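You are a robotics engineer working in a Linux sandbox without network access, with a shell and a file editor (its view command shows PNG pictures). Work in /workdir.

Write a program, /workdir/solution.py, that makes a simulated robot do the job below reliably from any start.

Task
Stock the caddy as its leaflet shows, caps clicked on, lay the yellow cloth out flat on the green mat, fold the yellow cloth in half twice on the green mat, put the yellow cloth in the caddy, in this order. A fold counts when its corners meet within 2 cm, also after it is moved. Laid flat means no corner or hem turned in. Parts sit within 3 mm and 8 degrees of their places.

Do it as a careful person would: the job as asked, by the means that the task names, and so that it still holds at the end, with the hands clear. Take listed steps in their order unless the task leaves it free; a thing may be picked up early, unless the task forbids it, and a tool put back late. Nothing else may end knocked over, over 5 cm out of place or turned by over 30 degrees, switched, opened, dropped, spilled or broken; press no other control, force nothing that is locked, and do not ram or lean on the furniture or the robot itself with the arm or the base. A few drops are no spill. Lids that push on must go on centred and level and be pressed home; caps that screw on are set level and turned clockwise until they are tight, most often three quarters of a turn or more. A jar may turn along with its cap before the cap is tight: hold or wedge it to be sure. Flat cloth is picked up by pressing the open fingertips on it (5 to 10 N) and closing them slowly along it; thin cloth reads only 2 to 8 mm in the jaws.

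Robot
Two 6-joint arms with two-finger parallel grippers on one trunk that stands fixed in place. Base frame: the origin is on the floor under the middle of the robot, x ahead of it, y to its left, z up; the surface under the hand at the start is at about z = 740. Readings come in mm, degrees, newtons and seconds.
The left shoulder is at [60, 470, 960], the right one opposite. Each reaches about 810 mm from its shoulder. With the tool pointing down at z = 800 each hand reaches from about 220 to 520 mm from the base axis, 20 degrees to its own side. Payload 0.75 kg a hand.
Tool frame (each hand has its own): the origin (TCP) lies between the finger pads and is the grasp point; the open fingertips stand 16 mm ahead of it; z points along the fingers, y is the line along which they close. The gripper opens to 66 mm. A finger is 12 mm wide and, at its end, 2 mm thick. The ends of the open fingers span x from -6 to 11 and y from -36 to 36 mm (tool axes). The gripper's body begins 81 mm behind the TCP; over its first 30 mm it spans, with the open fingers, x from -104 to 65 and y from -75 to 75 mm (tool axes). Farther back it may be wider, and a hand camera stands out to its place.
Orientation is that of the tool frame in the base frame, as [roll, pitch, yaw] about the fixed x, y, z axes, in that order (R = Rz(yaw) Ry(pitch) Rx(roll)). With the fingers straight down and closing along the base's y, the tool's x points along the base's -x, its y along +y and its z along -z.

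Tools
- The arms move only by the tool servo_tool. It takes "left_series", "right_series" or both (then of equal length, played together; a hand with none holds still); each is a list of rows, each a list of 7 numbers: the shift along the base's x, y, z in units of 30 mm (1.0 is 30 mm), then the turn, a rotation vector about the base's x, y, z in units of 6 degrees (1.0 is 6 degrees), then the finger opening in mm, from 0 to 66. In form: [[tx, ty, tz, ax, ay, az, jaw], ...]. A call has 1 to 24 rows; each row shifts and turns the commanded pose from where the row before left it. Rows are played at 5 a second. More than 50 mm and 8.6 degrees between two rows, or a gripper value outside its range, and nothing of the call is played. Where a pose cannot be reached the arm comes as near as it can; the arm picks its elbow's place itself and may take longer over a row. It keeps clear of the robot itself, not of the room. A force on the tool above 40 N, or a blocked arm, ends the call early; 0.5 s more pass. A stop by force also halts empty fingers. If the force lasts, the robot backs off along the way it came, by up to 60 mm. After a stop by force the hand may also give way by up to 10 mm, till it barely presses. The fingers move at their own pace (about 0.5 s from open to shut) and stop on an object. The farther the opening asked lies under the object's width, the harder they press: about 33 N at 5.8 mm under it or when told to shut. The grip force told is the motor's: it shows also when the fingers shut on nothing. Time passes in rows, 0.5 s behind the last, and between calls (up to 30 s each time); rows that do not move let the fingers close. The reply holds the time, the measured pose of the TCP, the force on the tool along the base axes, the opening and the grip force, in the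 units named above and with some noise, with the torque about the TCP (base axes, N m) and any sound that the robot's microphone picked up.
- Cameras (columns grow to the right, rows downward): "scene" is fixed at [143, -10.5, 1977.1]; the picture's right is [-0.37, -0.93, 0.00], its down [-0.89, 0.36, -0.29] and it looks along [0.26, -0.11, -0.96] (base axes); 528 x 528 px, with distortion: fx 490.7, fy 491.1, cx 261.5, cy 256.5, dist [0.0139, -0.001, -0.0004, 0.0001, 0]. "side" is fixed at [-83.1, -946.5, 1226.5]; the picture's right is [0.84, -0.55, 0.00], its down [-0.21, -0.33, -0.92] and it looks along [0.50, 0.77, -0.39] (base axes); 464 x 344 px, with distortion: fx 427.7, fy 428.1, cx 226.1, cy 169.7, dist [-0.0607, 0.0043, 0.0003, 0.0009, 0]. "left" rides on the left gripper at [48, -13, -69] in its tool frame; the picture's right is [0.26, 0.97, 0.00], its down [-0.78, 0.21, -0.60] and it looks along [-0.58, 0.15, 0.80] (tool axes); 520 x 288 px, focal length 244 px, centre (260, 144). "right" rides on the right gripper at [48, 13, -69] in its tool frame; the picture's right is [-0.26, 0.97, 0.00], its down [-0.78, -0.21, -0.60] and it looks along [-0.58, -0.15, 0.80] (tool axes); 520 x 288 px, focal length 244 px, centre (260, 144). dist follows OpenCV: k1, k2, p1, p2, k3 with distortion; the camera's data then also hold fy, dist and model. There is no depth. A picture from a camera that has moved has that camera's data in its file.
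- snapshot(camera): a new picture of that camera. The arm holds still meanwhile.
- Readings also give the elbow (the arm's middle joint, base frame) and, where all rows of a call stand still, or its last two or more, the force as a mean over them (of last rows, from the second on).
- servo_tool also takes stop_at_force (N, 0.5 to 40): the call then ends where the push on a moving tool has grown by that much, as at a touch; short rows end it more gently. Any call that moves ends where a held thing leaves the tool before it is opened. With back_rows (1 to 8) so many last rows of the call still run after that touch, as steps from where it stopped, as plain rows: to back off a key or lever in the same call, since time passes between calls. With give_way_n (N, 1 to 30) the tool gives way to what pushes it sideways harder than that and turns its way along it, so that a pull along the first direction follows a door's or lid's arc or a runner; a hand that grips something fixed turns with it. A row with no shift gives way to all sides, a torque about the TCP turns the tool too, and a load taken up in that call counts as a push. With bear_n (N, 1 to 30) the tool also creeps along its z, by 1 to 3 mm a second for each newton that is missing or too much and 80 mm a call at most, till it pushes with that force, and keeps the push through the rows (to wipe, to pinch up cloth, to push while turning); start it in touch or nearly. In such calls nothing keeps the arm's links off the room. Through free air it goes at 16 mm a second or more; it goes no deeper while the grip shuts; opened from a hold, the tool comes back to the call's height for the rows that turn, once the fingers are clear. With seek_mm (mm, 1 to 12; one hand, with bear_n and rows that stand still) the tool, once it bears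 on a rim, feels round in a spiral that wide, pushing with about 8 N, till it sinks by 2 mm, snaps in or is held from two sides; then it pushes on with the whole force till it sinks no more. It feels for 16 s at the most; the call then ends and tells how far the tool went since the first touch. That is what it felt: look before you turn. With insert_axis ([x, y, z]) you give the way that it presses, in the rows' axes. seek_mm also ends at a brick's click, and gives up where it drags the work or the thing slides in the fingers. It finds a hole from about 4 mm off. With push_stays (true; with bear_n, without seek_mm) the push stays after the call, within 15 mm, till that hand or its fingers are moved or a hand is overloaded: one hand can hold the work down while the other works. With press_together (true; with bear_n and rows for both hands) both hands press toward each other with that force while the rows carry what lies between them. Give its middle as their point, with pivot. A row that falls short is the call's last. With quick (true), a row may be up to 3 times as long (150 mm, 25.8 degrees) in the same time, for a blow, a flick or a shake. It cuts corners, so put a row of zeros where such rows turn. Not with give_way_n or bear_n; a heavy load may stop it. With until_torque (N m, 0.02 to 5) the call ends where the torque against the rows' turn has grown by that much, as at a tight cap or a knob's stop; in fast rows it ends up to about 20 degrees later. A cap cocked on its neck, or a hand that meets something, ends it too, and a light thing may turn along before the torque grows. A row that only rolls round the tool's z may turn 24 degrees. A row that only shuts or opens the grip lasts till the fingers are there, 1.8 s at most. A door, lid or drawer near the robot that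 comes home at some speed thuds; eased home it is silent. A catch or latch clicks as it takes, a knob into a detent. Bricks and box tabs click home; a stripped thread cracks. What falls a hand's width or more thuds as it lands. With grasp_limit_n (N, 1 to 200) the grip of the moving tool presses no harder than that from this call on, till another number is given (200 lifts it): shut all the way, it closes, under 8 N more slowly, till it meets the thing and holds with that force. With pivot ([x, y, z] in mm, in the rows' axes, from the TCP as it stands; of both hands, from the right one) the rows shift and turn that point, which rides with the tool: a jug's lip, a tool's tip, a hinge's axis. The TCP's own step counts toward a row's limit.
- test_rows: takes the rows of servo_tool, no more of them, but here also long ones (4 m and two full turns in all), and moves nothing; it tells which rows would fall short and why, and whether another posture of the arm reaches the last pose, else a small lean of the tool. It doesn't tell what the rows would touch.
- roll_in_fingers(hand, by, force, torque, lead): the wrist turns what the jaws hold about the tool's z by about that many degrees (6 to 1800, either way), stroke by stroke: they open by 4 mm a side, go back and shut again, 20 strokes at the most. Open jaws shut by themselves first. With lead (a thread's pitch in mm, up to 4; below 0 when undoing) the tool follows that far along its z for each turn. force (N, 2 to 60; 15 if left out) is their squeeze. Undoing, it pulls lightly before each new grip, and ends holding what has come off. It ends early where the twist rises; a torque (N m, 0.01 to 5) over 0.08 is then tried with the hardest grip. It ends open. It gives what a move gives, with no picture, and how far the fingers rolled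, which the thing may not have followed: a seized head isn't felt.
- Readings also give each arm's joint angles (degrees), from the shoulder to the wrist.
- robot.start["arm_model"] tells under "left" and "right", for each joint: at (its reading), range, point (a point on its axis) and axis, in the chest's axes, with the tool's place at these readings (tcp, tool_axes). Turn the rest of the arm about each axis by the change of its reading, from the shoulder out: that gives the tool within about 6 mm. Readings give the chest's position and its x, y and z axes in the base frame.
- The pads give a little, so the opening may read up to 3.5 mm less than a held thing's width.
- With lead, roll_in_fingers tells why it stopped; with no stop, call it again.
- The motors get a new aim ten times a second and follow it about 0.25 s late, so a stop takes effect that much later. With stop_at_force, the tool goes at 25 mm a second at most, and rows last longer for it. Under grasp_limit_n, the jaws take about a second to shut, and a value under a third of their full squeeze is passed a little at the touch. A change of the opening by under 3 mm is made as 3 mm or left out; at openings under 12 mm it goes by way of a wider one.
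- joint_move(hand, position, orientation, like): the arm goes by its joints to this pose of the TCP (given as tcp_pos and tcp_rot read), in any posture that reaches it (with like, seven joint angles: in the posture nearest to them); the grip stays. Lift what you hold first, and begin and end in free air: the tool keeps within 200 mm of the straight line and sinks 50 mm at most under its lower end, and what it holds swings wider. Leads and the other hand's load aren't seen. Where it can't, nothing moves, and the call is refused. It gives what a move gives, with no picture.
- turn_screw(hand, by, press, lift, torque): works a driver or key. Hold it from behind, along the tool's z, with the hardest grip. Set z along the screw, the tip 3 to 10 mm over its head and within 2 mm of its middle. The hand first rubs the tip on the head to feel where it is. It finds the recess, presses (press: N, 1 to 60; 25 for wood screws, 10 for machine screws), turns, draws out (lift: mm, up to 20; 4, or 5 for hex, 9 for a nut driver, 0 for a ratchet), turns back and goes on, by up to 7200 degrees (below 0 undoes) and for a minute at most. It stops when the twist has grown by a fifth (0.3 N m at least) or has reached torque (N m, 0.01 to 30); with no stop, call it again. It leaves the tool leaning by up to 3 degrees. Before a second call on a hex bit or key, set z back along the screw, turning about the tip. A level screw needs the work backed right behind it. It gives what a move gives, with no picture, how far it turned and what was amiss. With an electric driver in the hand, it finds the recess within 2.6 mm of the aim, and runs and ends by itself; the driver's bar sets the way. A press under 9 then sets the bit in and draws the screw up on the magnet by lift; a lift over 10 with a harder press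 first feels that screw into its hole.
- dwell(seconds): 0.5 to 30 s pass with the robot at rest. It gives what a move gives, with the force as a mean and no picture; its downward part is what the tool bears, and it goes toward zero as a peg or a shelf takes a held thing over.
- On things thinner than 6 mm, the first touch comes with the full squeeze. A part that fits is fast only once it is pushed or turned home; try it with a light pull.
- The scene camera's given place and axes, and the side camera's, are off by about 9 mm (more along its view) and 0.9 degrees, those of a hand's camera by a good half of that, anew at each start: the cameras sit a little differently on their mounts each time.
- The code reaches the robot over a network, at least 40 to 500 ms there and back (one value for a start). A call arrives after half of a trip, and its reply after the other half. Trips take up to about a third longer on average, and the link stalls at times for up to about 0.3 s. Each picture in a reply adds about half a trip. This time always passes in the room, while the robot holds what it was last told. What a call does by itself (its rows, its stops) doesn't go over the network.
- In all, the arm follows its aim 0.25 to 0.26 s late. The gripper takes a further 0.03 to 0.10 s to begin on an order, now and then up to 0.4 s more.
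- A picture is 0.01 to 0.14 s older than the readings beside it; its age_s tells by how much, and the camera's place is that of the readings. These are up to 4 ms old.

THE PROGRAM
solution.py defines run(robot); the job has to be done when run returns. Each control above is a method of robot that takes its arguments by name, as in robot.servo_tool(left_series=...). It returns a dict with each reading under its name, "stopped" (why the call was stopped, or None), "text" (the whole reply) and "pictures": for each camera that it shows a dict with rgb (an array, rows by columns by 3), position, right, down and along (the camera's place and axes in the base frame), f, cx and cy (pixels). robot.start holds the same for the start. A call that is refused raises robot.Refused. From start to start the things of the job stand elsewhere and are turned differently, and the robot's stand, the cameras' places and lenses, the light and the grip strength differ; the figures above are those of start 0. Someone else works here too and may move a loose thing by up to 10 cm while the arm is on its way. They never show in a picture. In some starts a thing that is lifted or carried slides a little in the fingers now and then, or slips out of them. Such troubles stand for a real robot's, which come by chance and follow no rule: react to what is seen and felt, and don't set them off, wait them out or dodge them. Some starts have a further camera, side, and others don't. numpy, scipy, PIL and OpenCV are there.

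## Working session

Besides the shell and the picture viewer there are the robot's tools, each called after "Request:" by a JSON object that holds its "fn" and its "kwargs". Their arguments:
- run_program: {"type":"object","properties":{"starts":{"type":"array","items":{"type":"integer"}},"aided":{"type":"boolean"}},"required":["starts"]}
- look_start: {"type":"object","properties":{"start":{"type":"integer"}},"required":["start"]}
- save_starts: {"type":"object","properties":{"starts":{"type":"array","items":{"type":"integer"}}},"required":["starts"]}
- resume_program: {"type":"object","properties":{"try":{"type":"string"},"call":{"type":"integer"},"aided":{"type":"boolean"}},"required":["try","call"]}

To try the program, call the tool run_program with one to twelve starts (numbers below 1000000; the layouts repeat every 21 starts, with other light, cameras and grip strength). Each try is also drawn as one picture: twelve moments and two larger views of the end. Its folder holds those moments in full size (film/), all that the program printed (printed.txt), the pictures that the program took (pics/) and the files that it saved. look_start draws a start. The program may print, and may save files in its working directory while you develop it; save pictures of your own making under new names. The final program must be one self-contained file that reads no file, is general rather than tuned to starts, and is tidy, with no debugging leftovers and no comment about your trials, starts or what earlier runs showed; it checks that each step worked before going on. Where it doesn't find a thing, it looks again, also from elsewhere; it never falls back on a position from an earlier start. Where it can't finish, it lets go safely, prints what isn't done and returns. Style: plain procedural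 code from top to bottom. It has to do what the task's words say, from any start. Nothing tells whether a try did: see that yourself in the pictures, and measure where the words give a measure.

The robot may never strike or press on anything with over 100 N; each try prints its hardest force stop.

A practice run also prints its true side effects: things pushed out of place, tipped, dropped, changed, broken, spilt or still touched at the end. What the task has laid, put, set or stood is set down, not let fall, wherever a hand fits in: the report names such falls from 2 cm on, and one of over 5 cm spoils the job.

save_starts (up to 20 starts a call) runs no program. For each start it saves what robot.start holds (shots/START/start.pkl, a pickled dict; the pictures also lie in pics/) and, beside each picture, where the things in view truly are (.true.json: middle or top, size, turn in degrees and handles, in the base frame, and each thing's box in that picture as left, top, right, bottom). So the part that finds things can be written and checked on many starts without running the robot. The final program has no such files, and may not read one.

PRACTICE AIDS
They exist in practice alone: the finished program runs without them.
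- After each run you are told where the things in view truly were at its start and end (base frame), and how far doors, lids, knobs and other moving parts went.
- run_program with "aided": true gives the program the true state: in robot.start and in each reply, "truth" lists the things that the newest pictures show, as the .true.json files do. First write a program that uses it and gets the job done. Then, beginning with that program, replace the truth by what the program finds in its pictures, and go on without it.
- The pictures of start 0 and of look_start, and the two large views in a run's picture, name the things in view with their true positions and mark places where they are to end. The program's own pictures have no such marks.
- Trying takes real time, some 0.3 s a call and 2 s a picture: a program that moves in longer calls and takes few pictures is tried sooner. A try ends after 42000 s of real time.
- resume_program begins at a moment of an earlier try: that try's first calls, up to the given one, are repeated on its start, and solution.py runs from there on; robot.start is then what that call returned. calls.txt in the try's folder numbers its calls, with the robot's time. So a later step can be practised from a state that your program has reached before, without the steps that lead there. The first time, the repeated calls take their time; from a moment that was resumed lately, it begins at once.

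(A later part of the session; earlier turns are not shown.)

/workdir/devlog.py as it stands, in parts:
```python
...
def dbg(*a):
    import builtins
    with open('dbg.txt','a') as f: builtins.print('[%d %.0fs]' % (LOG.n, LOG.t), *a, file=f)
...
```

Request:
{"fn": "run_program", "kwargs": {"starts": [115,116,117,118,119,120,121,122,123,124,125,126], "aided": true}}

```text
start 115: the program ran to its end; ended at 1558 s after 846 calls; force stops 0; side effects: none; picture: runs/068_start115/film.png
truly, at the start (base frame, mm): blue spray bottle middle [306.0, -173.0, 793.0], turned -172.0 degrees; swab tube middle [393.0, -449.0, 781.0], turned -26.0 degrees; yellow dusting brush middle [291.0, -296.0, 785.0], turned -95.0 degrees; red air puffer middle [392.0, -38.0, 796.0], turned 162.0 degrees; orange spray cap middle [290.0, 63.0, 752.0], turned 79.0 degrees; green swab lid middle [281.0, -230.0, 748.0], turned 47.0 degrees; yellow cloth middle [424.0, 21.0, 758.0], its own corners [[393.0, 67.0, 741.0], [338.0, 8.0, 763.0], [504.0, -43.0, 741.0], [445.0, 79.0, 744.0]], 26% lying open; green mat top [574.0, 16.0, 740.0], turned -90.0 degrees; caddy top [471.0, -260.0, 744.0], turned -90.0 degrees; white cleaning caddy middle [500.0, -260.0, 754.0], turned -90.0 degrees
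truly, at the end (base frame, mm): blue spray bottle middle [602.0, -189.0, 797.0], turned -147.0 degrees; swab tube middle [602.0, -237.0, 785.0], turned 57.0 degrees; yellow dusting brush middle [602.0, -280.0, 789.0], turned -89.0 degrees; red air puffer middle [602.0, -328.0, 800.0], turned 152.0 degrees; orange spray cap middle [602.0, -189.0, 842.0], turned 24.0 degrees; green swab lid middle [602.0, -237.0, 824.0], turned 132.0 degrees; yellow cloth middle [475.0, -268.0, 749.0], its own corners [[552.0, -200.0, 753.0], [544.0, -211.0, 753.0], [552.0, -209.0, 745.0], [553.0, -209.0, 747.0]], 26% lying open; green mat top [574.0, 16.0, 740.0], turned -90.0 degrees; caddy top [471.0, -260.0, 744.0], turned -90.0 degrees; brass thumb nut middle [357.0, -570.0, 750.0], turned -90.0 degrees; finned aluminium block middle [447.0, -598.0, 757.0], turned -86.0 degrees; brass thumb nut middle [357.0, -626.0, 750.0], turned -90.0 degrees; burnt processor middle [262.0, -583.0, 755.0], turned -90.0 degrees; pink chip rest middle [262.0, -583.0, 746.0], turned -90.0 degrees; white cleaning caddy middle [500.0, -260.0, 754.0], turned -90.0 degrees; black clamp bar middle [257.0, -768.0, 744.0], turned -88.0 degrees
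[71 114s] The bottle is in its place.
[103 163s] The tube is in its place.
[136 213s] The brush is in its place.
[181 282s] The puffer is in its place.
[211 330s] The lid is in its place.
[244 382s] The cap is in its place.
[245 383s] stocked ['bottle', 'tube', 'brush', 'puffer', 'lid', 'cap']
[571 1053s] The cloth lies flat, with its corners within 6 mm of a square's.
[596 1099s] Fold 1 lies flush; its edges are straight within 5 mm.
[622 1150s] Fold 1 is askew; its edges are straight within 13 mm.
[717 1340s] The cloth lies flat, with its corners within 4 mm of a square's.
[742 1388s] Fold 1 lies flush; its edges are straight within 6 mm.
[772 1439s] Fold 2 lies flush; its edges are straight within 10 mm.
[807 1504s] Fold 2 lies flush; its edges are straight within 5 mm.
[838 1551s] astray []
[844 1553s] astray [] [0.14, 0.11, 0.46, 0.56]

start 116: the program ran to its end; ended at 1678 s after 1042 calls; force stops 0; side effects: none; picture: runs/068_start116/film.png
truly, at the start (base frame, mm): blue spray bottle middle [450.0, 74.0, 793.0], turned 150.0 degrees; swab tube middle [315.0, -292.0, 781.0], turned -127.0 degrees; yellow dusting brush middle [338.0, -154.0, 785.0], turned -86.0 degrees; red air puffer middle [304.0, -84.0, 796.0], turned 10.0 degrees; orange spray cap middle [395.0, -321.0, 752.0], turned 42.0 degrees; green swab lid middle [393.0, -373.0, 748.0], turned -87.0 degrees; yellow cloth middle [474.0, 16.0, 760.0], its own corners [[421.0, 88.0, 741.0], [416.0, -20.0, 741.0], [573.0, -9.0, 741.0], [467.0, 85.0, 751.0]], 26% lying open; green mat top [574.0, 116.0, 740.0], turned -90.0 degrees; caddy top [471.0, -160.0, 744.0], turned -90.0 degrees; white cleaning caddy middle [500.0, -160.0, 754.0], turned -90.0 degrees; brass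 thumb nut middle [357.0, -470.0, 750.0], turned -90.0 degrees
truly, at the end (base frame, mm): blue spray bottle middle [600.0, -90.0, 797.0], turned 95.0 degrees; swab tube middle [600.0, -138.0, 785.0], turned -56.0 degrees; yellow dusting brush middle [600.0, -180.0, 789.0], turned -88.0 degrees; red air puffer middle [600.0, -229.0, 800.0], turned -7.0 degrees; orange spray cap middle [600.0, -90.0, 842.0], turned 124.0 degrees; green swab lid middle [600.0, -138.0, 824.0], turned -110.0 degrees; yellow cloth middle [481.0, -176.0, 748.0], its own corners [[552.0, -106.0, 755.0], [552.0, -114.0, 760.0], [553.0, -109.0, 747.0], [553.0, -109.0, 753.0]], 27% lying open; green mat top [574.0, 116.0, 740.0], turned -90.0 degrees; caddy top [469.0, -161.0, 744.0], turned -90.0 degrees; brass thumb nut middle [357.0, -470.0, 750.0], turned -90.0 degrees; brass thumb nut middle [357.0, -526.0, 750.0], turned -90.0 degrees; finned aluminium block middle [447.0, -498.0, 757.0], turned -86.0 degrees; burnt processor middle [262.0, -483.0, 755.0], turned -90.0 degrees; pink chip rest middle [262.0, -483.0, 746.0], turned -90.0 degrees; black clamp bar middle [257.0, -668.0, 744.0], turned -88.0 degrees; test board leaflet middle [676.0, -688.0, 873.0], turned -90.0 degrees
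[70 95s] The bottle is in its place.
[101 136s] The tube is in its place.
[133 181s] The brush is in its place.
[178 243s] The puffer is in its place.
[214 291s] The lid is in its place.
[248 338s] The cap is in its place.
[249 339s] stocked ['bottle', 'tube', 'brush', 'puffer', 'lid', 'cap']
[472 738s] The cloth lies flat, with its corners within 4 mm of a square's.
[492 771s] Fold 1 lies flush; its edges are straight within 6 mm.
[513 806s] Fold 1 is askew; its edges are straight within 17 mm.
[654 1040s] The cloth lies flat, with its corners within 8 mm of a square's.
[674 1074s] Fold 1 is askew; its edges are straight within 9 mm.
[927 1504s] The cloth lies flat, with its corners within 5 mm of a square's.
[947 1538s] Fold 1 lies flush; its edges are straight within 6 mm.
[971 1574s] Fold 2 lies flush; its edges are straight within 7 mm.
[1004 1627s] Fold 2 lies flush; its edges are straight within 5 mm.
[1034 1672s] astray []
[1040 1673s] astray [] [0.13, 0.22, 0.51, 0.51]

start 117: the program ran to its end; ended at 1644 s after 1096 calls; force stops 0; side effects: none; picture: runs/068_start117/film.png
truly, at the start (base frame, mm): blue spray bottle middle [410.0, -90.0, 793.0], turned 69.0 degrees; swab tube middle [346.0, -409.0, 781.0], turned -90.0 degrees; yellow dusting brush middle [307.0, -273.0, 785.0], turned -76.0 degrees; red air puffer middle [365.0, -24.0, 796.0], turned -150.0 degrees; orange spray cap middle [503.0, -436.0, 752.0], turned 130.0 degrees; green swab lid middle [315.0, -329.0, 748.0], turned 45.0 degrees; yellow cloth middle [445.0, 11.0, 755.0], its own corners [[409.0, 76.0, 741.0], [324.0, 26.0, 748.0], [550.0, -56.0, 741.0], [471.0, 78.0, 741.0]], 32% lying open; green mat top [574.0, 15.0, 740.0], turned -90.0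 degrees; caddy top [471.0, -260.0, 744.0], turned -90.0 degrees; white cleaning caddy middle [500.0, -260.0, 754.0], turned -90.0 degrees; caddy leaflet middle [769.0, -133.0, 873.0], turned -89.0 degrees; brass thumb nut middle [357.0, -570.0, 750.0], turned -90.0 degrees
truly, at the end (base frame, mm): blue spray bottle middle [601.0, -190.0, 797.0], turned 51.0 degrees; swab tube middle [602.0, -237.0, 785.0], turned 3.0 degrees; yellow dusting brush middle [601.0, -279.0, 789.0], turned -91.0 degrees; red air puffer middle [601.0, -327.0, 800.0], turned -167.0 degrees; orange spray cap middle [601.0, -190.0, 842.0], turned -163.0 degrees; green swab lid middle [602.0, -237.0, 824.0], turned 165.0 degrees; yellow cloth middle [478.0, -273.0, 750.0], its own corners [[553.0, -203.0, 746.0], [550.0, -232.0, 749.0], [545.0, -212.0, 765.0], [557.0, -214.0, 749.0]], 26% lying open; green mat top [574.0, 15.0, 740.0], turned -90.0 degrees; caddy top [470.0, -260.0, 744.0], turned -90.0 degrees; brass thumb nut middle [357.0, -570.0, 750.0], turned -90.0 degrees; finned aluminium block middle [447.0, -598.0, 757.0], turned -86.0 degrees; brass thumb nut middle [357.0, -626.0, 750.0], turned -90.0 degrees; burnt processor middle [262.0, -583.0, 755.0], turned -90.0 degrees; pink chip rest middle [262.0, -583.0, 746.0], turned -90.0 degrees; white cleaning caddy middle [499.0, -260.0, 754.0], turned -90.0 degrees; white data lead middle [392.0, 722.0, 743.0]
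[66 83s] The bottle is in its place.
[102 129s] The tube is in its place.
[134 170s] The brush is in its place.
[241 288s] The puffer is in its place.
[270 328s] The lid is in its place.
[301 369s] The cap is in its place.
[302 370s] stocked ['bottle', 'tube', 'brush', 'puffer', 'lid', 'cap']
[457 628s] The cloth lies flat, with its corners within 4 mm of a square's.
[477 660s] Fold 1 lies flush; its edges are straight within 5 mm.
[501 692s] Fold 2 is askew; its edges are straight within 14 mm.
[836 1248s] The cloth lies flat, with its corners within 8 mm of a square's.
[856 1280s] Fold 1 lies flush; its edges are straight within 7 mm.
[880 1313s] Fold 2 is askew; its edges are straight within 18 mm.
[980 1484s] The cloth lies flat, with its corners within 4 mm of a square's.
[1000 1516s] Fold 1 lies flush; its edges are straight within 6 mm.
[1024 1549s] Fold 2 lies flush; its edges are straight within 7 mm.
[1057 1601s] Fold 2 lies flush; its edges are straight within 5 mm.
[1088 1640s] astray []
[1094 1640s] astray [] [0.11, 0.14, 0.47, 0.48]

start 118: the program ran to its end; ended at 1685 s after 889 calls; force stops 0; side effects: none; picture: runs/068_start118/film.png
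truly, at the start (base frame, mm): blue spray bottle middle [504.0, 34.0, 793.0], turned 24.0 degrees; swab tube middle [326.0, -223.0, 781.0], turned 152.0 degrees; yellow dusting brush middle [424.0, -403.0, 785.0], turned -61.0 degrees; red air puffer middle [382.0, -82.0, 796.0], turned 68.0 degrees; orange spray cap middle [317.0, -281.0, 752.0], turned 94.0 degrees; green swab lid middle [374.0, -415.0, 748.0], turned -58.0 degrees; yellow cloth middle [426.0, 8.0, 758.0], its own corners [[401.0, 60.0, 741.0], [340.0, 4.0, 748.0], [508.0, -81.0, 741.0], [476.0, 65.0, 763.0]], 27% lying open; green mat top [574.0, 16.0, 740.0], turned -90.0 degrees; caddy top [471.0, -260.0, 744.0], turned -90.0 degrees; white cleaning caddy middle [500.0, -260.0, 754.0], turned -90.0 degrees; caddy leaflet middle [753.0, -246.0, 873.0], turned -90.0 degrees
truly, at the end (base frame, mm): blue spray bottle middle [600.0, -191.0, 797.0], turned -8.0 degrees; swab tube middle [600.0, -238.0, 785.0], turned -166.0 degrees; yellow dusting brush middle [600.0, -280.0, 789.0], turned 91.0 degrees; red air puffer middle [600.0, -328.0, 800.0], turned 57.0 degrees; orange spray cap middle [600.0, -191.0, 842.0], turned 14.0 degrees; green swab lid middle [600.0, -238.0, 824.0], turned 77.0 degrees; yellow cloth middle [427.0, 20.0, 743.0], its own corners [[343.0, 175.0, 754.0], [570.0, 141.0, 741.0], [561.0, -135.0, 743.0], [313.0, -100.0, 765.0]], 86% lying open; green mat top [574.0, 16.0, 740.0], turned -90.0 degrees; caddy top [469.0, -260.0, 744.0], turned -90.0 degrees; brass thumb nut middle [357.0, -570.0, 750.0], turned -90.0 degrees; finned aluminium block middle [447.0, -598.0, 757.0], turned -86.0 degrees; brass thumb nut middle [357.0, -626.0, 750.0], turned -90.0 degrees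; burnt processor middle [262.0, -583.0, 755.0], turned -90.0 degrees; pink chip rest middle [262.0, -583.0, 746.0], turned -90.0 degrees; white cleaning caddy middle [498.0, -260.0, 754.0], turned -90.0 degrees; white data lead middle [392.0, 722.0, 743.0]
[97 149s] The bottle is in its place.
[129 198s] The tube is in its place.
[161 255s] The brush is in its place.
[206 327s] The puffer is in its place.
[245 390s] The lid is in its place.
[279 444s] The cap is in its place.
[280 445s] stocked ['bottle', 'tube', 'brush', 'puffer', 'lid', 'cap']
[472 835s] The cloth lies flat, with its corners within 4 mm of a square's.
[494 880s] Fold 1 lies flush; its edges are straight within 6 mm.
[520 924s] Fold 2 lies flush; its edges are straight within 12 mm.
[555 990s] Fold 2 lies flush; its edges are straight within 8 mm.
[586 1038s] astray []
[880 1674s] time
[886 1677s] astray [] [0.05, 0.11, 0.48, 0.54]

start 119: the program ran to its end; ended at 1578 s after 1088 calls; force stops 0; side effects: none; picture: runs/068_start119/film.png
truly, at the start (base frame, mm): blue spray bottle middle [425.0, 45.0, 793.0], turned 40.0 degrees; swab tube middle [318.0, -75.0, 781.0], turned 54.0 degrees; yellow dusting brush middle [323.0, -283.0, 785.0], turned -76.0 degrees; red air puffer middle [293.0, 7.0, 796.0], turned -171.0 degrees; orange spray cap middle [468.0, -402.0, 752.0], turned -161.0 degrees; green swab lid middle [326.0, -382.0, 748.0], turned -177.0 degrees; yellow cloth middle [555.0, -43.0, 755.0], its own corners [[517.0, -2.0, 741.0], [476.0, -64.0, 754.0], [645.0, -127.0, 741.0], [594.0, 7.0, 743.0]], 26% lying open; green mat top [574.0, 15.0, 740.0], turned -90.0 degrees; caddy top [471.0, -260.0, 744.0], turned -90.0 degrees; white cleaning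 caddy middle [500.0, -260.0, 754.0], turned -90.0 degrees
truly, at the end (base frame, mm): blue spray bottle middle [602.0, -189.0, 797.0], turned 16.0 degrees; swab tube middle [602.0, -238.0, 785.0], turned 41.0 degrees; yellow dusting brush middle [602.0, -280.0, 789.0], turned -89.0 degrees; red air puffer middle [601.0, -328.0, 800.0], turned 169.0 degrees; orange spray cap middle [602.0, -189.0, 842.0], turned 160.0 degrees; green swab lid middle [602.0, -238.0, 824.0], turned 135.0 degrees; yellow cloth middle [463.0, -257.0, 748.0], its own corners [[538.0, -192.0, 745.0], [539.0, -199.0, 745.0], [537.0, -199.0, 751.0], [541.0, -193.0, 748.0]], 26% lying open; green mat top [574.0, 15.0, 740.0], turned -90.0 degrees; caddy top [471.0, -260.0, 744.0], turned -90.0 degrees; brass thumb nut middle [357.0, -570.0, 750.0], turned -90.0 degrees; finned aluminium block middle [447.0, -598.0, 757.0], turned -86.0 degrees; brass thumb nut middle [357.0, -626.0, 750.0], turned -90.0 degrees; burnt processor middle [262.0, -583.0, 755.0], turned -90.0 degrees; pink chip rest middle [262.0, -583.0, 746.0], turned -90.0 degrees; white cleaning caddy middle [500.0, -260.0, 754.0], turned -90.0 degrees; white data lead middle [392.0, 722.0, 743.0]
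[70 86s] The bottle is in its place.
[102 125s] The tube is in its place.
[134 168s] The brush is in its place.
[168 215s] The puffer is in its place.
[199 255s] The lid is in its place.
[230 294s] The cap is in its place.
[231 294s] stocked ['bottle', 'tube', 'brush', 'puffer', 'lid', 'cap']
[395 557s] The cloth lies flat, with its corners within 7 mm of a square's.
[417 590s] Fold 1 lies flush; its edges are straight within 6 mm.
[443 624s] Fold 2 lies flush; its edges are straight within 7 mm.
[478 675s] Fold 2 lies flush; its edges are straight within 11 mm.
[509 713s] astray []
[673 969s] The cloth lies flat, with its corners within 5 mm of a square's.
[695 1003s] Fold 1 lies flush; its edges are straight within 6 mm.
[721 1037s] Fold 2 lies flush; its edges are straight within 13 mm.
[756 1089s] Fold 2 lies flush; its edges are straight within 8 mm.
[787 1127s] astray []
[966 1418s] The cloth lies flat, with its corners within 5 mm of a square's.
[988 1451s] Fold 1 lies flush; its edges are straight within 6 mm.
[1014 1485s] Fold 2 lies flush; its edges are straight within 12 mm.
[1049 1537s] Fold 2 lies flush; its edges are straight within 7 mm.
[1080 1574s] astray []
[1086 1575s] astray [] [0.05, 0.2, 0.19, 0.41]

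start 120: the program ran to its end; ended at 1293 s after 872 calls; force stops 0; side effects: none; picture: runs/068_start120/film.png
truly, at the start (base frame, mm): blue spray bottle middle [283.0, -411.0, 793.0], turned 3.0 degrees; swab tube middle [311.0, -313.0, 781.0], turned 9.0 degrees; yellow dusting brush middle [306.0, -249.0, 785.0], turned -104.0 degrees; red air puffer middle [370.0, 14.0, 796.0], turned -150.0 degrees; orange spray cap middle [453.0, -416.0, 752.0], turned -160.0 degrees; green swab lid middle [318.0, -465.0, 748.0], turned 35.0 degrees; yellow cloth middle [495.0, -28.0, 756.0], its own corners [[451.0, 11.0, 741.0], [421.0, -64.0, 752.0], [611.0, -95.0, 741.0], [497.0, 40.0, 741.0]], 27% lying open; green mat top [574.0, 15.0, 740.0], turned -90.0 degrees; caddy top [471.0, -260.0, 744.0], turned -90.0 degrees; white cleaning caddy middle [500.0, -260.0, 754.0], turned -90.0 degrees; brass thumb nut middle [357.0, -570.0, 750.0], turned -90.0 degrees; finned aluminium block middle [447.0, -598.0, 757.0], turned -86.0 degrees; caddy leaflet middle [767.0, -177.0, 873.0], turned -90.0 degrees; burnt processor middle [262.0, -583.0, 755.0], turned -90.0 degrees; pink chip rest middle [262.0, -583.0, 746.0], turned -90.0 degrees; brass thumb nut middle [357.0, -626.0, 750.0], turned -90.0 degrees
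truly, at the end (base frame, mm): blue spray bottle middle [601.0, -190.0, 797.0], turned -43.0 degrees; swab tube middle [602.0, -238.0, 785.0], turned -35.0 degrees; yellow dusting brush middle [602.0, -280.0, 789.0], turned -90.0 degrees; red air puffer middle [603.0, -328.0, 800.0], turned -163.0 degrees; orange spray cap middle [601.0, -190.0, 842.0], turned -76.0 degrees; green swab lid middle [602.0, -238.0, 824.0], turned 13.0 degrees; yellow cloth middle [480.0, -270.0, 749.0], its own corners [[556.0, -209.0, 745.0], [557.0, -206.0, 747.0], [553.0, -203.0, 755.0], [550.0, -215.0, 766.0]], 26% lying open; green mat top [574.0, 15.0, 740.0], turned -90.0 degrees; caddy top [471.0, -260.0, 744.0], turned -90.0 degrees; brass thumb nut middle [357.0, -570.0, 750.0], turned -90.0 degrees; finned aluminium block middle [447.0, -598.0, 757.0], turned -86.0 degrees; brass thumb nut middle [357.0, -626.0, 750.0], turned -90.0 degrees; burnt processor middle [262.0, -583.0, 755.0], turned -90.0 degrees; pink chip rest middle [262.0, -583.0, 746.0], turned -90.0 degrees; white cleaning caddy middle [500.0, -260.0, 754.0], turned -90.0 degrees; white data lead middle [392.0, 722.0, 743.0]
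[68 85s] The bottle is in its place.
[100 124s] The tube is in its place.
[132 164s] The brush is in its place.
[164 208s] The puffer is in its place.
[208 262s] The lid is in its place.
[242 305s] The cap is in its place.
[243 306s] stocked ['bottle', 'tube', 'brush', 'puffer', 'lid', 'cap']
[364 506s] The cloth lies flat, with its corners within 7 mm of a square's.
[384 537s] Fold 1 lies flush; its edges are straight within 6 mm.
[408 569s] Fold 2 lies flush; its edges are straight within 11 mm.
[441 619s] Fold 2 lies flush; its edges are straight within 10 mm.
[472 657s] astray []
[756 1136s] The cloth lies flat, with its corners within 7 mm of a square's.
[776 1170s] Fold 1 lies flush; its edges are straight within 6 mm.
[800 1202s] Fold 2 lies flush; its edges are straight within 8 mm.
[833 1252s] Fold 2 lies flush; its edges are straight within 6 mm.
[864 1289s] astray []
[870 1290s] astray [] [0.16, 0.11, 0.46, 0.56]

start 121: the program ran to its end; ended at 1587 s after 897 calls; force stops 0; side effects: none; picture: runs/068_start121/film.png
truly, at the start (base frame, mm): blue spray bottle middle [402.0, 65.0, 793.0], turned -27.0 degrees; swab tube middle [342.0, -444.0, 781.0], turned -171.0 degrees; yellow dusting brush middle [293.0, -222.0, 785.0], turned -125.0 degrees; red air puffer middle [281.0, -431.0, 796.0], turned -151.0 degrees; orange spray cap middle [311.0, -95.0, 752.0], turned -60.0 degrees; green swab lid middle [319.0, -294.0, 748.0], turned 33.0 degrees; yellow cloth middle [491.0, -20.0, 756.0], its own corners [[432.0, 7.0, 741.0], [425.0, -73.0, 742.0], [623.0, -31.0, 741.0], [476.0, 47.0, 742.0]], 28% lying open; green mat top [574.0, 15.0, 740.0], turned -90.0 degrees; caddy top [471.0, -260.0, 744.0], turned -90.0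 degrees; white cleaning caddy middle [500.0, -260.0, 754.0], turned -90.0 degrees; caddy leaflet middle [768.0, -162.0, 873.0], turned -90.0 degrees
truly, at the end (base frame, mm): blue spray bottle middle [601.0, -190.0, 797.0], turned -40.0 degrees; swab tube middle [602.0, -238.0, 785.0], turned 169.0 degrees; yellow dusting brush middle [602.0, -280.0, 789.0], turned -92.0 degrees; red air puffer middle [601.0, -327.0, 800.0], turned 170.0 degrees; orange spray cap middle [601.0, -190.0, 842.0], turned -42.0 degrees; green swab lid middle [602.0, -238.0, 824.0], turned 164.0 degrees; yellow cloth middle [351.0, 112.0, 744.0], its own corners [[425.0, 255.0, 741.0], [423.0, 251.0, 758.0], [421.0, -31.0, 741.0], [392.0, -41.0, 746.0]], 50% lying open; green mat top [574.0, 15.0, 740.0], turned -90.0 degrees; caddy top [471.0, -260.0, 744.0], turned -90.0 degrees; brass thumb nut middle [357.0, -570.0, 750.0], turned -90.0 degrees; finned aluminium block middle [447.0, -598.0, 757.0], turned -86.0 degrees; brass thumb nut middle [357.0, -626.0, 750.0], turned -90.0 degrees; burnt processor middle [262.0, -583.0, 755.0], turned -90.0 degrees; pink chip rest middle [262.0, -583.0, 746.0], turned -90.0 degrees; white cleaning caddy middle [500.0, -260.0, 754.0], turned -90.0 degrees; white data lead middle [392.0, 722.0, 743.0]
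[66 98s] The bottle is in its place.
[100 147s] The tube is in its place.
[133 198s] The brush is in its place.
[165 252s] The puffer is in its place.
[216 330s] The lid is in its place.
[247 378s] The cap is in its place.
[248 380s] stocked ['bottle', 'tube', 'brush', 'puffer', 'lid', 'cap']
[454 776s] The cloth lies flat, with its corners within 6 mm of a square's.
[474 814s] Fold 1 lies flush; its edges are straight within 5 mm.
[482 830s] Fold 1 lies flush; its edges are straight within 5 mm.
[506 867s] Fold 2 lies flush; its edges are straight within 8 mm.
[539 924s] Fold 2 lies flush; its edges are straight within 10 mm.
[570 970s] astray []
[869 1535s] The cloth lies flat, with its corners within 7 mm of a square's.
[889 1578s] Fold 1 is askew; its edges are straight within 10 mm.
[895 1582s] astray [] [0.15, 0.11, 0.46, 0.51]

start 122: the program ran to its end; ended at 1241 s after 846 calls; force stops 0; side effects: none; picture: runs/068_start122/film.png
truly, at the start (base frame, mm): blue spray bottle middle [445.0, -95.0, 793.0], turned 15.0 degrees; swab tube middle [306.0, -374.0, 781.0], turned 36.0 degrees; yellow dusting brush middle [429.0, -389.0, 785.0], turned -95.0 degrees; red air puffer middle [408.0, 40.0, 796.0], turned 34.0 degrees; orange spray cap middle [317.0, -188.0, 752.0], turned 177.0 degrees; green swab lid middle [311.0, -473.0, 748.0], turned 26.0 degrees; yellow cloth middle [541.0, -8.0, 756.0], its own corners [[520.0, 46.0, 741.0], [460.0, -7.0, 749.0], [606.0, -111.0, 741.0], [586.0, 41.0, 741.0]], 27% lying open; green mat top [574.0, 16.0, 740.0], turned -90.0 degrees; caddy top [471.0, -260.0, 744.0], turned -90.0 degrees; white cleaning caddy middle [500.0, -260.0, 754.0], turned -90.0 degrees; caddy leaflet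 middle [765.0, -225.0, 873.0], turned -93.0 degrees
truly, at the end (base frame, mm): blue spray bottle middle [601.0, -190.0, 797.0], turned 0.0 degrees; swab tube middle [601.0, -238.0, 785.0], turned 120.0 degrees; yellow dusting brush middle [601.0, -279.0, 789.0], turned -91.0 degrees; red air puffer middle [600.0, -327.0, 800.0], turned 23.0 degrees; orange spray cap middle [601.0, -190.0, 842.0], turned -140.0 degrees; green swab lid middle [601.0, -238.0, 824.0], turned -3.0 degrees; yellow cloth middle [479.0, -271.0, 748.0], its own corners [[551.0, -213.0, 758.0], [552.0, -210.0, 748.0], [555.0, -205.0, 746.0], [554.0, -211.0, 745.0]], 26% lying open; green mat top [574.0, 16.0, 740.0], turned -90.0 degrees; caddy top [470.0, -259.0, 744.0], turned -90.0 degrees; brass thumb nut middle [357.0, -570.0, 750.0], turned -90.0 degrees; finned aluminium block middle [447.0, -598.0, 757.0], turned -86.0 degrees; burnt processor middle [262.0, -583.0, 755.0], turned -90.0 degrees; brass thumb nut middle [357.0, -626.0, 750.0], turned -90.0 degrees; pink chip rest middle [262.0, -583.0, 746.0], turned -90.0 degrees; white cleaning caddy middle [499.0, -259.0, 754.0], turned -90.0 degrees; white data lead middle [392.0, 722.0, 743.0]
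[67 81s] The bottle is in its place.
[99 122s] The tube is in its place.
[133 167s] The brush is in its place.
[165 212s] The puffer is in its place.
[198 255s] The lid is in its place.
[244 308s] The cap is in its place.
[245 309s] stocked ['bottle', 'tube', 'brush', 'puffer', 'lid', 'cap']
[421 599s] The cloth lies flat, with its corners within 6 mm of a square's.
[441 631s] Fold 1 lies flush; its edges are straight within 5 mm.
[465 664s] Fold 2 lies flush; its edges are straight within 6 mm.
[498 719s] Fold 2 lies flush; its edges are straight within 5 mm.
[529 756s] astray []
[730 1087s] The cloth lies flat, with its corners within 8 mm of a square's.
[750 1118s] Fold 1 lies flush; its edges are straight within 8 mm.
[774 1149s] Fold 2 lies flush; its edges are straight within 6 mm.
[807 1199s] Fold 2 lies flush; its edges are straight within 6 mm.
[838 1237s] astray []
[844 1238s] astray [] [0.11, 0.16, 0.46, 0.56]

start 123: the program ran to its end; ended at 1634 s after 1051 calls; force stops 0; side effects: none; picture: runs/068_start123/film.png
truly, at the start (base frame, mm): blue spray bottle middle [466.0, -27.0, 793.0], turned 22.0 degrees; swab tube middle [385.0, -477.0, 781.0], turned -22.0 degrees; yellow dusting brush middle [287.0, -259.0, 785.0], turned -76.0 degrees; red air puffer middle [412.0, -110.0, 796.0], turned 126.0 degrees; orange spray cap middle [299.0, -171.0, 752.0], turned -25.0 degrees; green swab lid middle [335.0, -219.0, 748.0], turned 173.0 degrees; yellow cloth middle [546.0, -69.0, 759.0], its own corners [[502.0, -43.0, 741.0], [471.0, -114.0, 748.0], [657.0, -108.0, 741.0], [576.0, 3.0, 759.0]], 24% lying open; green mat top [574.0, -35.0, 740.0], turned -90.0 degrees; caddy top [471.0, -310.0, 744.0], turned -90.0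 degrees; white cleaning caddy middle [500.0, -310.0, 754.0], turned -90.0 degrees; caddy leaflet middle [781.0, -257.0, 873.0], turned -89.0 degrees; brass thumb nut middle [357.0, -620.0, 750.0], turned -90.0 degrees
truly, at the end (base frame, mm): blue spray bottle middle [601.0, -240.0, 797.0], turned 3.0 degrees; swab tube middle [602.0, -287.0, 785.0], turned 67.0 degrees; yellow dusting brush middle [602.0, -329.0, 789.0], turned -91.0 degrees; red air puffer middle [601.0, -377.0, 800.0], turned 122.0 degrees; orange spray cap middle [601.0, -240.0, 842.0], turned 24.0 degrees; green swab lid middle [602.0, -287.0, 824.0], turned -109.0 degrees; yellow cloth middle [359.0, 121.0, 743.0], its own corners [[427.0, -27.0, 742.0], [430.0, -21.0, 741.0], [416.0, 268.0, 756.0], [429.0, 264.0, 742.0]], 50% lying open; green mat top [574.0, -35.0, 740.0], turned -90.0 degrees; caddy top [471.0, -310.0, 744.0], turned -90.0 degrees; brass thumb nut middle [357.0, -620.0, 750.0], turned -90.0 degrees; burnt processor middle [262.0, -633.0, 755.0], turned -90.0 degrees; finned aluminium block middle [447.0, -648.0, 757.0], turned -86.0 degrees; brass thumb nut middle [357.0, -676.0, 750.0], turned -90.0 degrees; pink chip rest middle [262.0, -633.0, 746.0], turned -90.0 degrees; white data lead middle [392.0, 672.0, 743.0]; white cleaning caddy middle [500.0, -310.0, 754.0], turned -90.0 degrees
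[66 84s] The bottle is in its place.
[100 128s] The tube is in its place.
[132 170s] The brush is in its place.
[189 240s] The puffer is in its place.
[222 284s] The lid is in its place.
[275 351s] The cap is in its place.
[276 352s] stocked ['bottle', 'tube', 'brush', 'puffer', 'lid', 'cap']
[415 576s] The cloth lies flat, with its corners within 7 mm of a square's.
[435 610s] Fold 1 lies flush; its edges are straight within 5 mm.
[459 643s] Fold 2 lies flush; its edges are straight within 10 mm.
[493 699s] Fold 2 is askew; its edges are straight within 5 mm.
[652 968s] The cloth lies flat, with its corners within 6 mm of a square's.
[672 1002s] Fold 1 lies flush; its edges are straight within 6 mm.
[696 1036s] Fold 2 lies flush; its edges are straight within 7 mm.
[729 1087s] Fold 2 lies flush; its edges are straight within 6 mm.
[760 1126s] astray []
[1027 1599s] The cloth lies flat, with its corners within 7 mm of a square's.
[1042 1626s] time
[1048 1629s] astray [] [0.21, 0.22, 0.56, 0.56]

start 124: the program ran to its end; ended at 1217 s after 684 calls; force stops 0; side effects: none; picture: runs/068_start124/film.png
truly, at the start (base frame, mm): blue spray bottle middle [319.0, -260.0, 793.0], turned -83.0 degrees; swab tube middle [308.0, -486.0, 781.0], turned 82.0 degrees; yellow dusting brush middle [404.0, -448.0, 785.0], turned -121.0 degrees; red air puffer middle [345.0, -132.0, 796.0], turned -47.0 degrees; orange spray cap middle [369.0, -31.0, 752.0], turned 73.0 degrees; green swab lid middle [285.0, -394.0, 748.0], turned 175.0 degrees; yellow cloth middle [522.0, -69.0, 758.0], its own corners [[470.0, -35.0, 741.0], [451.0, -103.0, 776.0], [628.0, -155.0, 741.0], [537.0, -11.0, 767.0]], 23% lying open; green mat top [575.0, -34.0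, 740.0], turned -90.0 degrees; caddy top [471.0, -310.0, 744.0], turned -90.0 degrees; white cleaning caddy middle [500.0, -310.0, 754.0], turned -90.0 degrees
truly, at the end (base frame, mm): blue spray bottle middle [598.0, -240.0, 797.0], turned -47.0 degrees; swab tube middle [599.0, -288.0, 785.0], turned -168.0 degrees; yellow dusting brush middle [598.0, -330.0, 789.0], turned -90.0 degrees; red air puffer middle [598.0, -378.0, 800.0], turned -51.0 degrees; orange spray cap middle [598.0, -240.0, 842.0], turned 48.0 degrees; green swab lid middle [599.0, -288.0, 824.0], turned -129.0 degrees; yellow cloth middle [478.0, -324.0, 749.0], its own corners [[555.0, -259.0, 755.0], [558.0, -262.0, 747.0], [555.0, -264.0, 745.0], [539.0, -261.0, 757.0]], 26% lying open; green mat top [575.0, -34.0, 740.0], turned -90.0 degrees; caddy top [468.0, -310.0, 744.0], turned -90.0 degrees; brass thumb nut middle [357.0, -620.0, 750.0], turned -90.0 degrees; finned aluminium block middle [447.0, -648.0, 757.0], turned -86.0 degrees; burnt processor middle [262.0, -633.0, 755.0], turned -90.0 degrees; brass thumb nut middle [357.0, -676.0, 750.0], turned -90.0 degrees; pink chip rest middle [262.0, -633.0, 746.0], turned -90.0 degrees; white cleaning caddy middle [497.0, -310.0, 754.0], turned -90.0 degrees; white data lead middle [392.0, 672.0, 743.0]
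[67 106s] The bottle is in its place.
[99 158s] The tube is in its place.
[131 210s] The brush is in its place.
[163 264s] The puffer is in its place.
[193 313s] The lid is in its place.
[224 361s] The cap is in its place.
[225 362s] stocked ['bottle', 'tube', 'brush', 'puffer', 'lid', 'cap']
[407 708s] The cloth lies flat, with its corners within 4 mm of a square's.
[427 748s] Fold 1 lies flush; its edges are straight within 8 mm.
[451 788s] Fold 2 is askew; its edges are straight within 10 mm.
[568 1015s] The cloth lies flat, with its corners within 7 mm of a square's.
[588 1056s] Fold 1 lies flush; its edges are straight within 5 mm.
[612 1096s] Fold 2 lies flush; its edges are straight within 7 mm.
[645 1162s] Fold 2 lies flush; its edges are straight within 6 mm.
[676 1210s] astray []
[682 1212s] astray [] [0.19, 0.11, 0.48, 0.58]

start 125: the program ran to its end; ended at 1439 s after 895 calls; force stops 0; side effects: none; picture: runs/068_start125/film.png
truly, at the start (base frame, mm): blue spray bottle middle [390.0, -33.0, 794.0], turned -29.0 degrees; swab tube middle [320.0, -260.0, 781.0], turned -40.0 degrees; yellow dusting brush middle [296.0, -188.0, 785.0], turned -80.0 degrees; red air puffer middle [284.0, -47.0, 796.0], turned 34.0 degrees; orange spray cap middle [328.0, -353.0, 752.0], turned 89.0 degrees; green swab lid middle [363.0, -403.0, 748.0], turned 140.0 degrees; yellow cloth middle [463.0, -48.0, 759.0], its own corners [[410.0, 6.0, 741.0], [399.0, -90.0, 784.0], [545.0, -130.0, 741.0], [510.0, 5.0, 744.0]], 26% lying open; green mat top [574.0, 16.0, 740.0], turned -90.0 degrees; caddy top [471.0, -260.0, 744.0], turned -90.0 degrees; white cleaning caddy middle [500.0, -260.0, 754.0], turned -90.0 degrees
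truly, at the end (base frame, mm): blue spray bottle middle [601.0, -190.0, 797.0], turned -53.0 degrees; swab tube middle [601.0, -238.0, 785.0], turned 10.0 degrees; yellow dusting brush middle [601.0, -280.0, 789.0], turned -94.0 degrees; red air puffer middle [600.0, -327.0, 800.0], turned 17.0 degrees; orange spray cap middle [601.0, -190.0, 842.0], turned 167.0 degrees; green swab lid middle [601.0, -238.0, 824.0], turned 109.0 degrees; yellow cloth middle [474.0, -265.0, 749.0], its own corners [[542.0, -195.0, 745.0], [538.0, -208.0, 760.0], [543.0, -189.0, 748.0], [543.0, -195.0, 747.0]], 26% lying open; green mat top [574.0, 16.0, 740.0], turned -90.0 degrees; caddy top [470.0, -260.0, 744.0], turned -90.0 degrees; brass thumb nut middle [357.0, -570.0, 750.0], turned -90.0 degrees; finned aluminium block middle [447.0, -598.0, 757.0], turned -86.0 degrees; burnt processor middle [262.0, -583.0, 755.0], turned -90.0 degrees; brass thumb nut middle [357.0, -626.0, 750.0], turned -90.0 degrees; pink chip rest middle [262.0, -583.0, 746.0], turned -90.0 degrees; white cleaning caddy middle [499.0, -260.0, 754.0], turned -90.0 degrees; white data lead middle [392.0, 722.0, 743.0]
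[70 96s] The bottle is in its place.
[104 141s] The tube is in its place.
[150 202s] The brush is in its place.
[182 252s] The puffer is in its place.
[212 296s] The lid is in its place.
[248 347s] The cap is in its place.
[249 348s] stocked ['bottle', 'tube', 'brush', 'puffer', 'lid', 'cap']
[516 819s] The cloth lies flat, with its corners within 5 mm of a square's.
[536 853s] Fold 1 lies flush; its edges are straight within 6 mm.
[560 888s] Fold 2 lies flush; its edges are straight within 8 mm.
[593 944s] Fold 2 lies flush; its edges are straight within 5 mm.
[624 987s] astray []
[779 1261s] The cloth lies flat, with its corners within 4 mm of a square's.
[799 1297s] Fold 1 lies flush; its edges are straight within 3 mm.
[823 1332s] Fold 2 lies flush; its edges are straight within 6 mm.
[856 1391s] Fold 2 lies flush; its edges are straight within 6 mm.
[887 1434s] astray []
[893 1435s] astray [] [0.03, 0.12, 0.48, 0.49]

start 126: the program ran to its end; ended at 1638 s after 943 calls; force stops 0; side effects: none; picture: runs/068_start126/film.png
truly, at the start (base frame, mm): blue spray bottle middle [393.0, -454.0, 793.0], turned -93.0 degrees; swab tube middle [340.0, -459.0, 781.0], turned 42.0 degrees; yellow dusting brush middle [288.0, -250.0, 785.0], turned -97.0 degrees; red air puffer middle [359.0, -151.0, 796.0], turned -36.0 degrees; orange spray cap middle [301.0, -513.0, 752.0], turned -149.0 degrees; green swab lid middle [290.0, -336.0, 748.0], turned -67.0 degrees; yellow cloth middle [494.0, -137.0, 763.0], its own corners [[464.0, -96.0, 741.0], [408.0, -142.0, 764.0], [572.0, -219.0, 768.0], [532.0, -93.0, 741.0]], 22% lying open; green mat top [574.0, -35.0, 740.0], turned -90.0 degrees; caddy top [471.0, -310.0, 744.0], turned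 -90.0 degrees; white cleaning caddy middle [500.0, -310.0, 754.0], turned -90.0 degrees; caddy leaflet middle [763.0, -215.0, 873.0], turned -88.0 degrees; brass thumb nut middle [357.0, -620.0, 750.0], turned -90.0 degrees; finned aluminium block middle [447.0, -648.0, 757.0], turned -86.0 degrees; burnt processor middle [262.0, -633.0, 755.0], turned -90.0 degrees; brass thumb nut middle [357.0, -676.0, 750.0], turned -90.0 degrees; pink chip rest middle [262.0, -633.0, 746.0], turned -90.0 degrees
truly, at the end (base frame, mm): blue spray bottle middle [600.0, -240.0, 797.0], turned -112.0 degrees; swab tube middle [600.0, -288.0, 785.0], turned 143.0 degrees; yellow dusting brush middle [600.0, -331.0, 789.0], turned -92.0 degrees; red air puffer middle [599.0, -378.0, 800.0], turned -37.0 degrees; orange spray cap middle [600.0, -240.0, 842.0], turned -124.0 degrees; green swab lid middle [600.0, -288.0, 824.0], turned 50.0 degrees; yellow cloth middle [363.0, 114.0, 743.0], its own corners [[429.0, 262.0, 745.0], [432.0, -32.0, 743.0], [435.0, -35.0, 745.0], [432.0, 257.0, 743.0]], 52% lying open; green mat top [574.0, -35.0, 740.0], turned -90.0 degrees; caddy top [469.0, -310.0, 744.0], turned -90.0 degrees; brass thumb nut middle [357.0, -620.0, 750.0], turned -90.0 degrees; finned aluminium block middle [447.0, -648.0, 757.0], turned -86.0 degrees; burnt processor middle [262.0, -633.0, 755.0], turned -90.0 degrees; brass thumb nut middle [357.0, -676.0, 750.0], turned -90.0 degrees; pink chip rest middle [262.0, -633.0, 746.0], turned -90.0 degrees; white cleaning caddy middle [498.0, -310.0, 754.0], turned -90.0 degrees; white data lead middle [392.0, 672.0, 743.0]
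[69 100s] The bottle is in its place.
[105 153s] The tube is in its place.
[137 203s] The brush is in its place.
[183 271s] The puffer is in its place.
[227 336s] The lid is in its place.
[263 388s] The cap is in its place.
[264 389s] stocked ['bottle', 'tube', 'brush', 'puffer', 'lid', 'cap']
[488 809s] The cloth lies flat, with its corners within 5 mm of a square's.
[508 846s] Fold 1 lies flush; its edges are straight within 4 mm.
[532 884s] Fold 2 lies flush; its edges are straight within 10 mm.
[565 946s] Fold 2 lies flush; its edges are straight within 10 mm.
[596 991s] astray []
[912 1585s] The cloth lies flat, with its corners within 5 mm of a square's.
[932 1622s] Fold 1 lies flush; its edges are straight within 6 mm.
[934 1629s] time
[940 1631s] astray [] [0.14, 0.12, 0.47, 0.55]
```

```bash
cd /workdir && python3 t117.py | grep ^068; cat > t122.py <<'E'
import re,glob,ast,numpy as np,pickle
np.set_printoptions(precision=0,suppress=True,linewidth=200)
V=[]
for f in sorted(glob.glob('runs/068*/dbg.txt')):
    run=f.split('/')[1]; L=open(f).read().split('\n'); order=None; lag=None; cyc=0
    for i,l in enumerate(L):
        m=re.match(r'\[(\d+) \d+s\] (see \d+|FOLD1|VIEW_\w+) (\[\[.*?\]\])',l)
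        if 'LAG' in l: lag=float(l.split()[-1])
        if not m: continue
        c=np.array(ast.literal_eval(m[3]),float)
        if m[2].startswith('see'): fl=c
        elif m[2]=='FOLD1': order=[int(np.argmax(fl[:,:2]@d)) for d in ((-1,1),(1,1),(1,-1),(-1,-1))]
        else:
            _,where,k=m[2].split('_'); cyc+= (where,k)==('mat','B')
            V.append(dict(run=run,n=int(m[1]),where=where,k=k,cyc=cyc,true=c[order],corners=np.array(ast.literal_eval(L[i+1].split('corners')[1].strip())),lag=lag))
pickle.dump(V,open('views068.pkl','wb'))
def sp(c,k): return np.linalg.norm(c[:,None,:k]-c[None,:,:k],axis=2).max()
for v in V:
    if (v['where'],v['k'])==('caddy','A'):
        c=v['true']; print(v['run'][9:],v['cyc'],'L2',c[1]-c[0],'L3',c[2]-c[0],'L4',c[3]-c[0],'2D %.0f 3D %.1f'%(sp(c,2),sp(c,3)),'seen %.0f'%v['lag'])
E
python3 t122.py
```

```text
068 115 29.5 zflat [2. 8. 4. 0.] | mat dy [-2. 17.  2.] dx [ 3.  1. -3.] z [1. 4. 3.] 2D 19 3D 19 meas 13 flaw 10 | caddy dy [ 0.  9. -3.] z [2. 8. 8.] 2D 14 3D 14
068 116 29.5 zflat [0. 7. 0. 7.] | mat dy [ -2.   1. -11.] dx [2. 2. 5.] z [ 6.  9. 21.] 2D 12 3D 24 meas 5 flaw 7 | caddy dy [ 0.  3. -5.] z [ 6.  8. 13.] 2D 8 3D 14
068 117 29.5 zflat [1. 5. 0. 0.] | mat dy [-1. 10.  0.] dx [ 2.  2. -1.] z [ 4. 10.  8.] 2D 11 3D 14 meas 10 flaw 14
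068 117 29.5 zflat [0. 0. 0. 4.] | mat dy [   1.    5. -172.] dx [ 2. -9.  4.] z [ 2.  4. -1.] 2D 177 3D 178 meas 2 flaw 18
068 117 29.5 zflat [0. 2. 0. 0.] | mat dy [-12. -12. -33.] dx [ 6. -8. -2.] z [ 1. 21.  5.] 2D 33 3D 33 meas 8 flaw 7 | caddy dy [-11.  -9. -29.] z [ 3. 19.  3.] 2D 29 3D 29
068 118 29.5 zflat [0. 0. 0. 8.] | mat dy [ -3.   7. -10.] dx [4. 4. 8.] z [ 1.  6. 18.] 2D 17 3D 22 meas 2 flaw 12 | caddy dy [  1.   4. -16.] z [ 2.  8. 17.] 2D 20 3D 24
068 119 29.5 zflat [0. 0. 0. 2.] | mat dy [ -3.   9. -11.] dx [ 4.  0. -2.] z [ 1. 10. 11.] 2D 20 3D 20 meas 12 flaw 7 | caddy dy [  0.   6. -18.] z [ 2.  8. 11.] 2D 24 3D 25
068 119 29.5 zflat [0. 0. 0. 4.] | mat dy [-6.  6. -7.] dx [3. 2. 1.] z [ 0. 18. 16.] 2D 13 3D 22 meas 8 flaw 12 | caddy dy [ -6.   5. -13.] z [ 1. 12. 12.] 2D 18 3D 18
068 119 29.5 zflat [3. 0. 0. 0.] | mat dy [  5.   1. -22.] dx [-1.  3. -3.] z [ 0. 10. 11.] 2D 27 3D 29 meas 3 flaw 12 | caddy dy [7. 6. 0.] z [0. 3. 6.] 2D 7 3D 9
068 120 29.5 zflat [0. 7. 3. 0.] | mat dy [-4.  5. -6.] dx [ 2. -3.  0.] z [ 0.  4. 14.] 2D 11 3D 15 meas 7 flaw 10 | caddy dy [-2.  7. -8.] z [ 1.  3. 12.] 2D 16 3D 18
068 120 29.5 zflat [0. 0. 0. 0.] | mat dy [ 0.  8. -6.] dx [3. 2. 2.] z [ 2.  6. 21.] 2D 14 3D 22 meas 10 flaw 8 | caddy dy [ 3.  6. -6.] z [ 2. 10. 21.] 2D 12 3D 23
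068 121 29.5 zflat [5. 0. 0. 0.] | mat dy [ 4.  7. -4.] dx [ 3. -2.  0.] z [2. 6. 6.] 2D 11 3D 11 meas 7 flaw 8 | caddy dy [  7.   6. -10.] z [ 2. 10.  8.] 2D 18 3D 19
068 122 29.5 zflat [9. 0. 0. 0.] | mat dy [ 6. 10. -4.] dx [17. 19. 17.] z [ 2. 14. 26.] 2D 21 3D 31 meas 5 flaw 6 | caddy dy [  2.   1. -11.] z [ 1. 10. 12.] 2D 13 3D 18
068 122 29.5 zflat [7. 7. 9. 0.] | mat dy [4. 1. 2.] dx [  1.  -2. -10.] z [ 1.  3. 12.] 2D 11 3D 16 meas 4 flaw 6 | caddy dy [ 6.  1. -2.] z [ 1.  3. 13.] 2D 9 3D 15
068 123 29.5 zflat [1. 0. 0. 0.] | mat dy [-2.  3. -6.] dx [5. 7. 8.] z [0. 7. 7.] 2D 10 3D 12 meas 2 flaw 10 | caddy dy [ 1.  8. -9.] z [ 0. 15. 28.] 2D 18 3D 32
068 123 29.5 zflat [ 0.  3.  0. 10.] | mat dy [ -6.  -8. -27.] dx [  3.  -2. -13.] z [ 3. 28. 21.] 2D 30 3D 37 meas -1 flaw 7 | caddy dy [ -2.   5. -25.] z [ 2.  9. 24.] 2D 33 3D 38
068 124 29.5 zflat [0. 0. 7. 0.] | mat dy [-9. 21.  2.] dx [ 4. -9. -3.] z [0. 2. 8.] 2D 33 3D 33 meas 17 flaw 10
068 124 29.5 zflat [0. 0. 0. 0.] | mat dy [ 0.  9. -1.] dx [  4.   1. -18.] z [ 2. 12. 10.] 2D 22 3D 23 meas 9 flaw 7 | caddy dy [2. 5. 3.] z [ 2. 10. 12.] 2D 19 3D 21
068 125 29.5 zflat [0. 0. 1. 4.] | mat dy [-2.  8.  2.] dx [ 3.  0. -4.] z [1. 2. 5.] 2D 10 3D 10 meas 7 flaw 8 | caddy dy [ 3.  4. -2.] z [1. 3. 7.] 2D 7 3D 8
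068 125 29.5 zflat [ 0.  2. 10.  7.] | mat dy [-3.  7. -9.] dx [ 2.  2. -6.] z [ 1.  2. 13.] 2D 18 3D 21 meas 9 flaw 6 | caddy dy [  0.   6. -13.] z [ 2.  3. 15.] 2D 20 3D 23
068 126 29.5 zflat [3. 0. 0. 0.] | mat dy [-4.  3. -1.] dx [ 1.  0. -1.] z [ 2. 16. 13.] 2D 7 3D 16 meas 10 flaw 10 | caddy dy [ -1. -14. -18.] z [ 4. 16. 13.] 2D 20 3D 24
115 1 L2 [1. 0. 2.] L3 [0. 9. 8.] L4 [-8. -3.  8.] 2D 14 3D 14.4 seen 19
116 1 L2 [0. 0. 6.] L3 [-1.  3.  8.] L4 [-1. -5. 13.] 2D 8 3D 14.0 seen 14
117 1 L2 [  4. -11.   3.] L3 [-8. -9. 19.] L4 [ -3. -29.   3.] 2D 29 3D 29.3 seen 34
118 1 L2 [2. 1. 2.] L3 [2. 4. 8.] L4 [  4. -16.  17.] 2D 20 3D 23.7 seen 27
119 1 L2 [2. 0. 2.] L3 [-1.  6.  8.] L4 [  3. -18.  11.] 2D 24 3D 24.5 seen 29
119 2 L2 [ 3. -6.  1.] L3 [ 2.  5. 12.] L4 [  1. -13.  12.] 2D 18 3D 18.0 seen 25
119 3 L2 [-1.  7.  0.] L3 [2. 6. 3.] L4 [-2.  0.  6.] 2D 7 3D 9.3 seen 9
120 1 L2 [ 2. -2.  1.] L3 [-4.  7.  3.] L4 [ 2. -8. 12.] 2D 16 3D 18.5 seen 23
120 2 L2 [1. 3. 2.] L3 [-3.  6. 10.] L4 [-6. -6. 21.] 2D 12 3D 22.6 seen 19
121 1 L2 [1. 7. 2.] L3 [-1.  6. 10.] L4 [  7. -10.   8.] 2D 18 3D 19.0 seen 20
122 1 L2 [6. 2. 1.] L3 [ 6.  1. 10.] L4 [  7. -11.  12.] 2D 13 3D 17.7 seen 16
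122 2 L2 [1. 6. 1.] L3 [-2.  1.  3.] L4 [-3. -2. 13.] 2D 9 3D 15.0 seen 20
123 2 L2 [ 1. -2.  2.] L3 [-2.  5.  9.] L4 [-15. -25.  24.] 2D 33 3D 37.8 seen 43
124 1 L2 [3. 2. 2.] L3 [ 0.  5. 10.] L4 [-16.   3.  12.] 2D 19 3D 21.5 seen 21
125 1 L2 [1. 3. 1.] L3 [4. 4. 3.] L4 [ 1. -2.  7.] 2D 7 3D 7.8 seen 9
125 2 L2 [1. 0. 2.] L3 [1. 6. 3.] L4 [ -4. -13.  15.] 2D 20 3D 23.0 seen 27
126 1 L2 [ 1. -1.  4.] L3 [  6. -14.  16.] L4 [  8. -18.  13.] 2D 20 3D 23.6 seen 26
```

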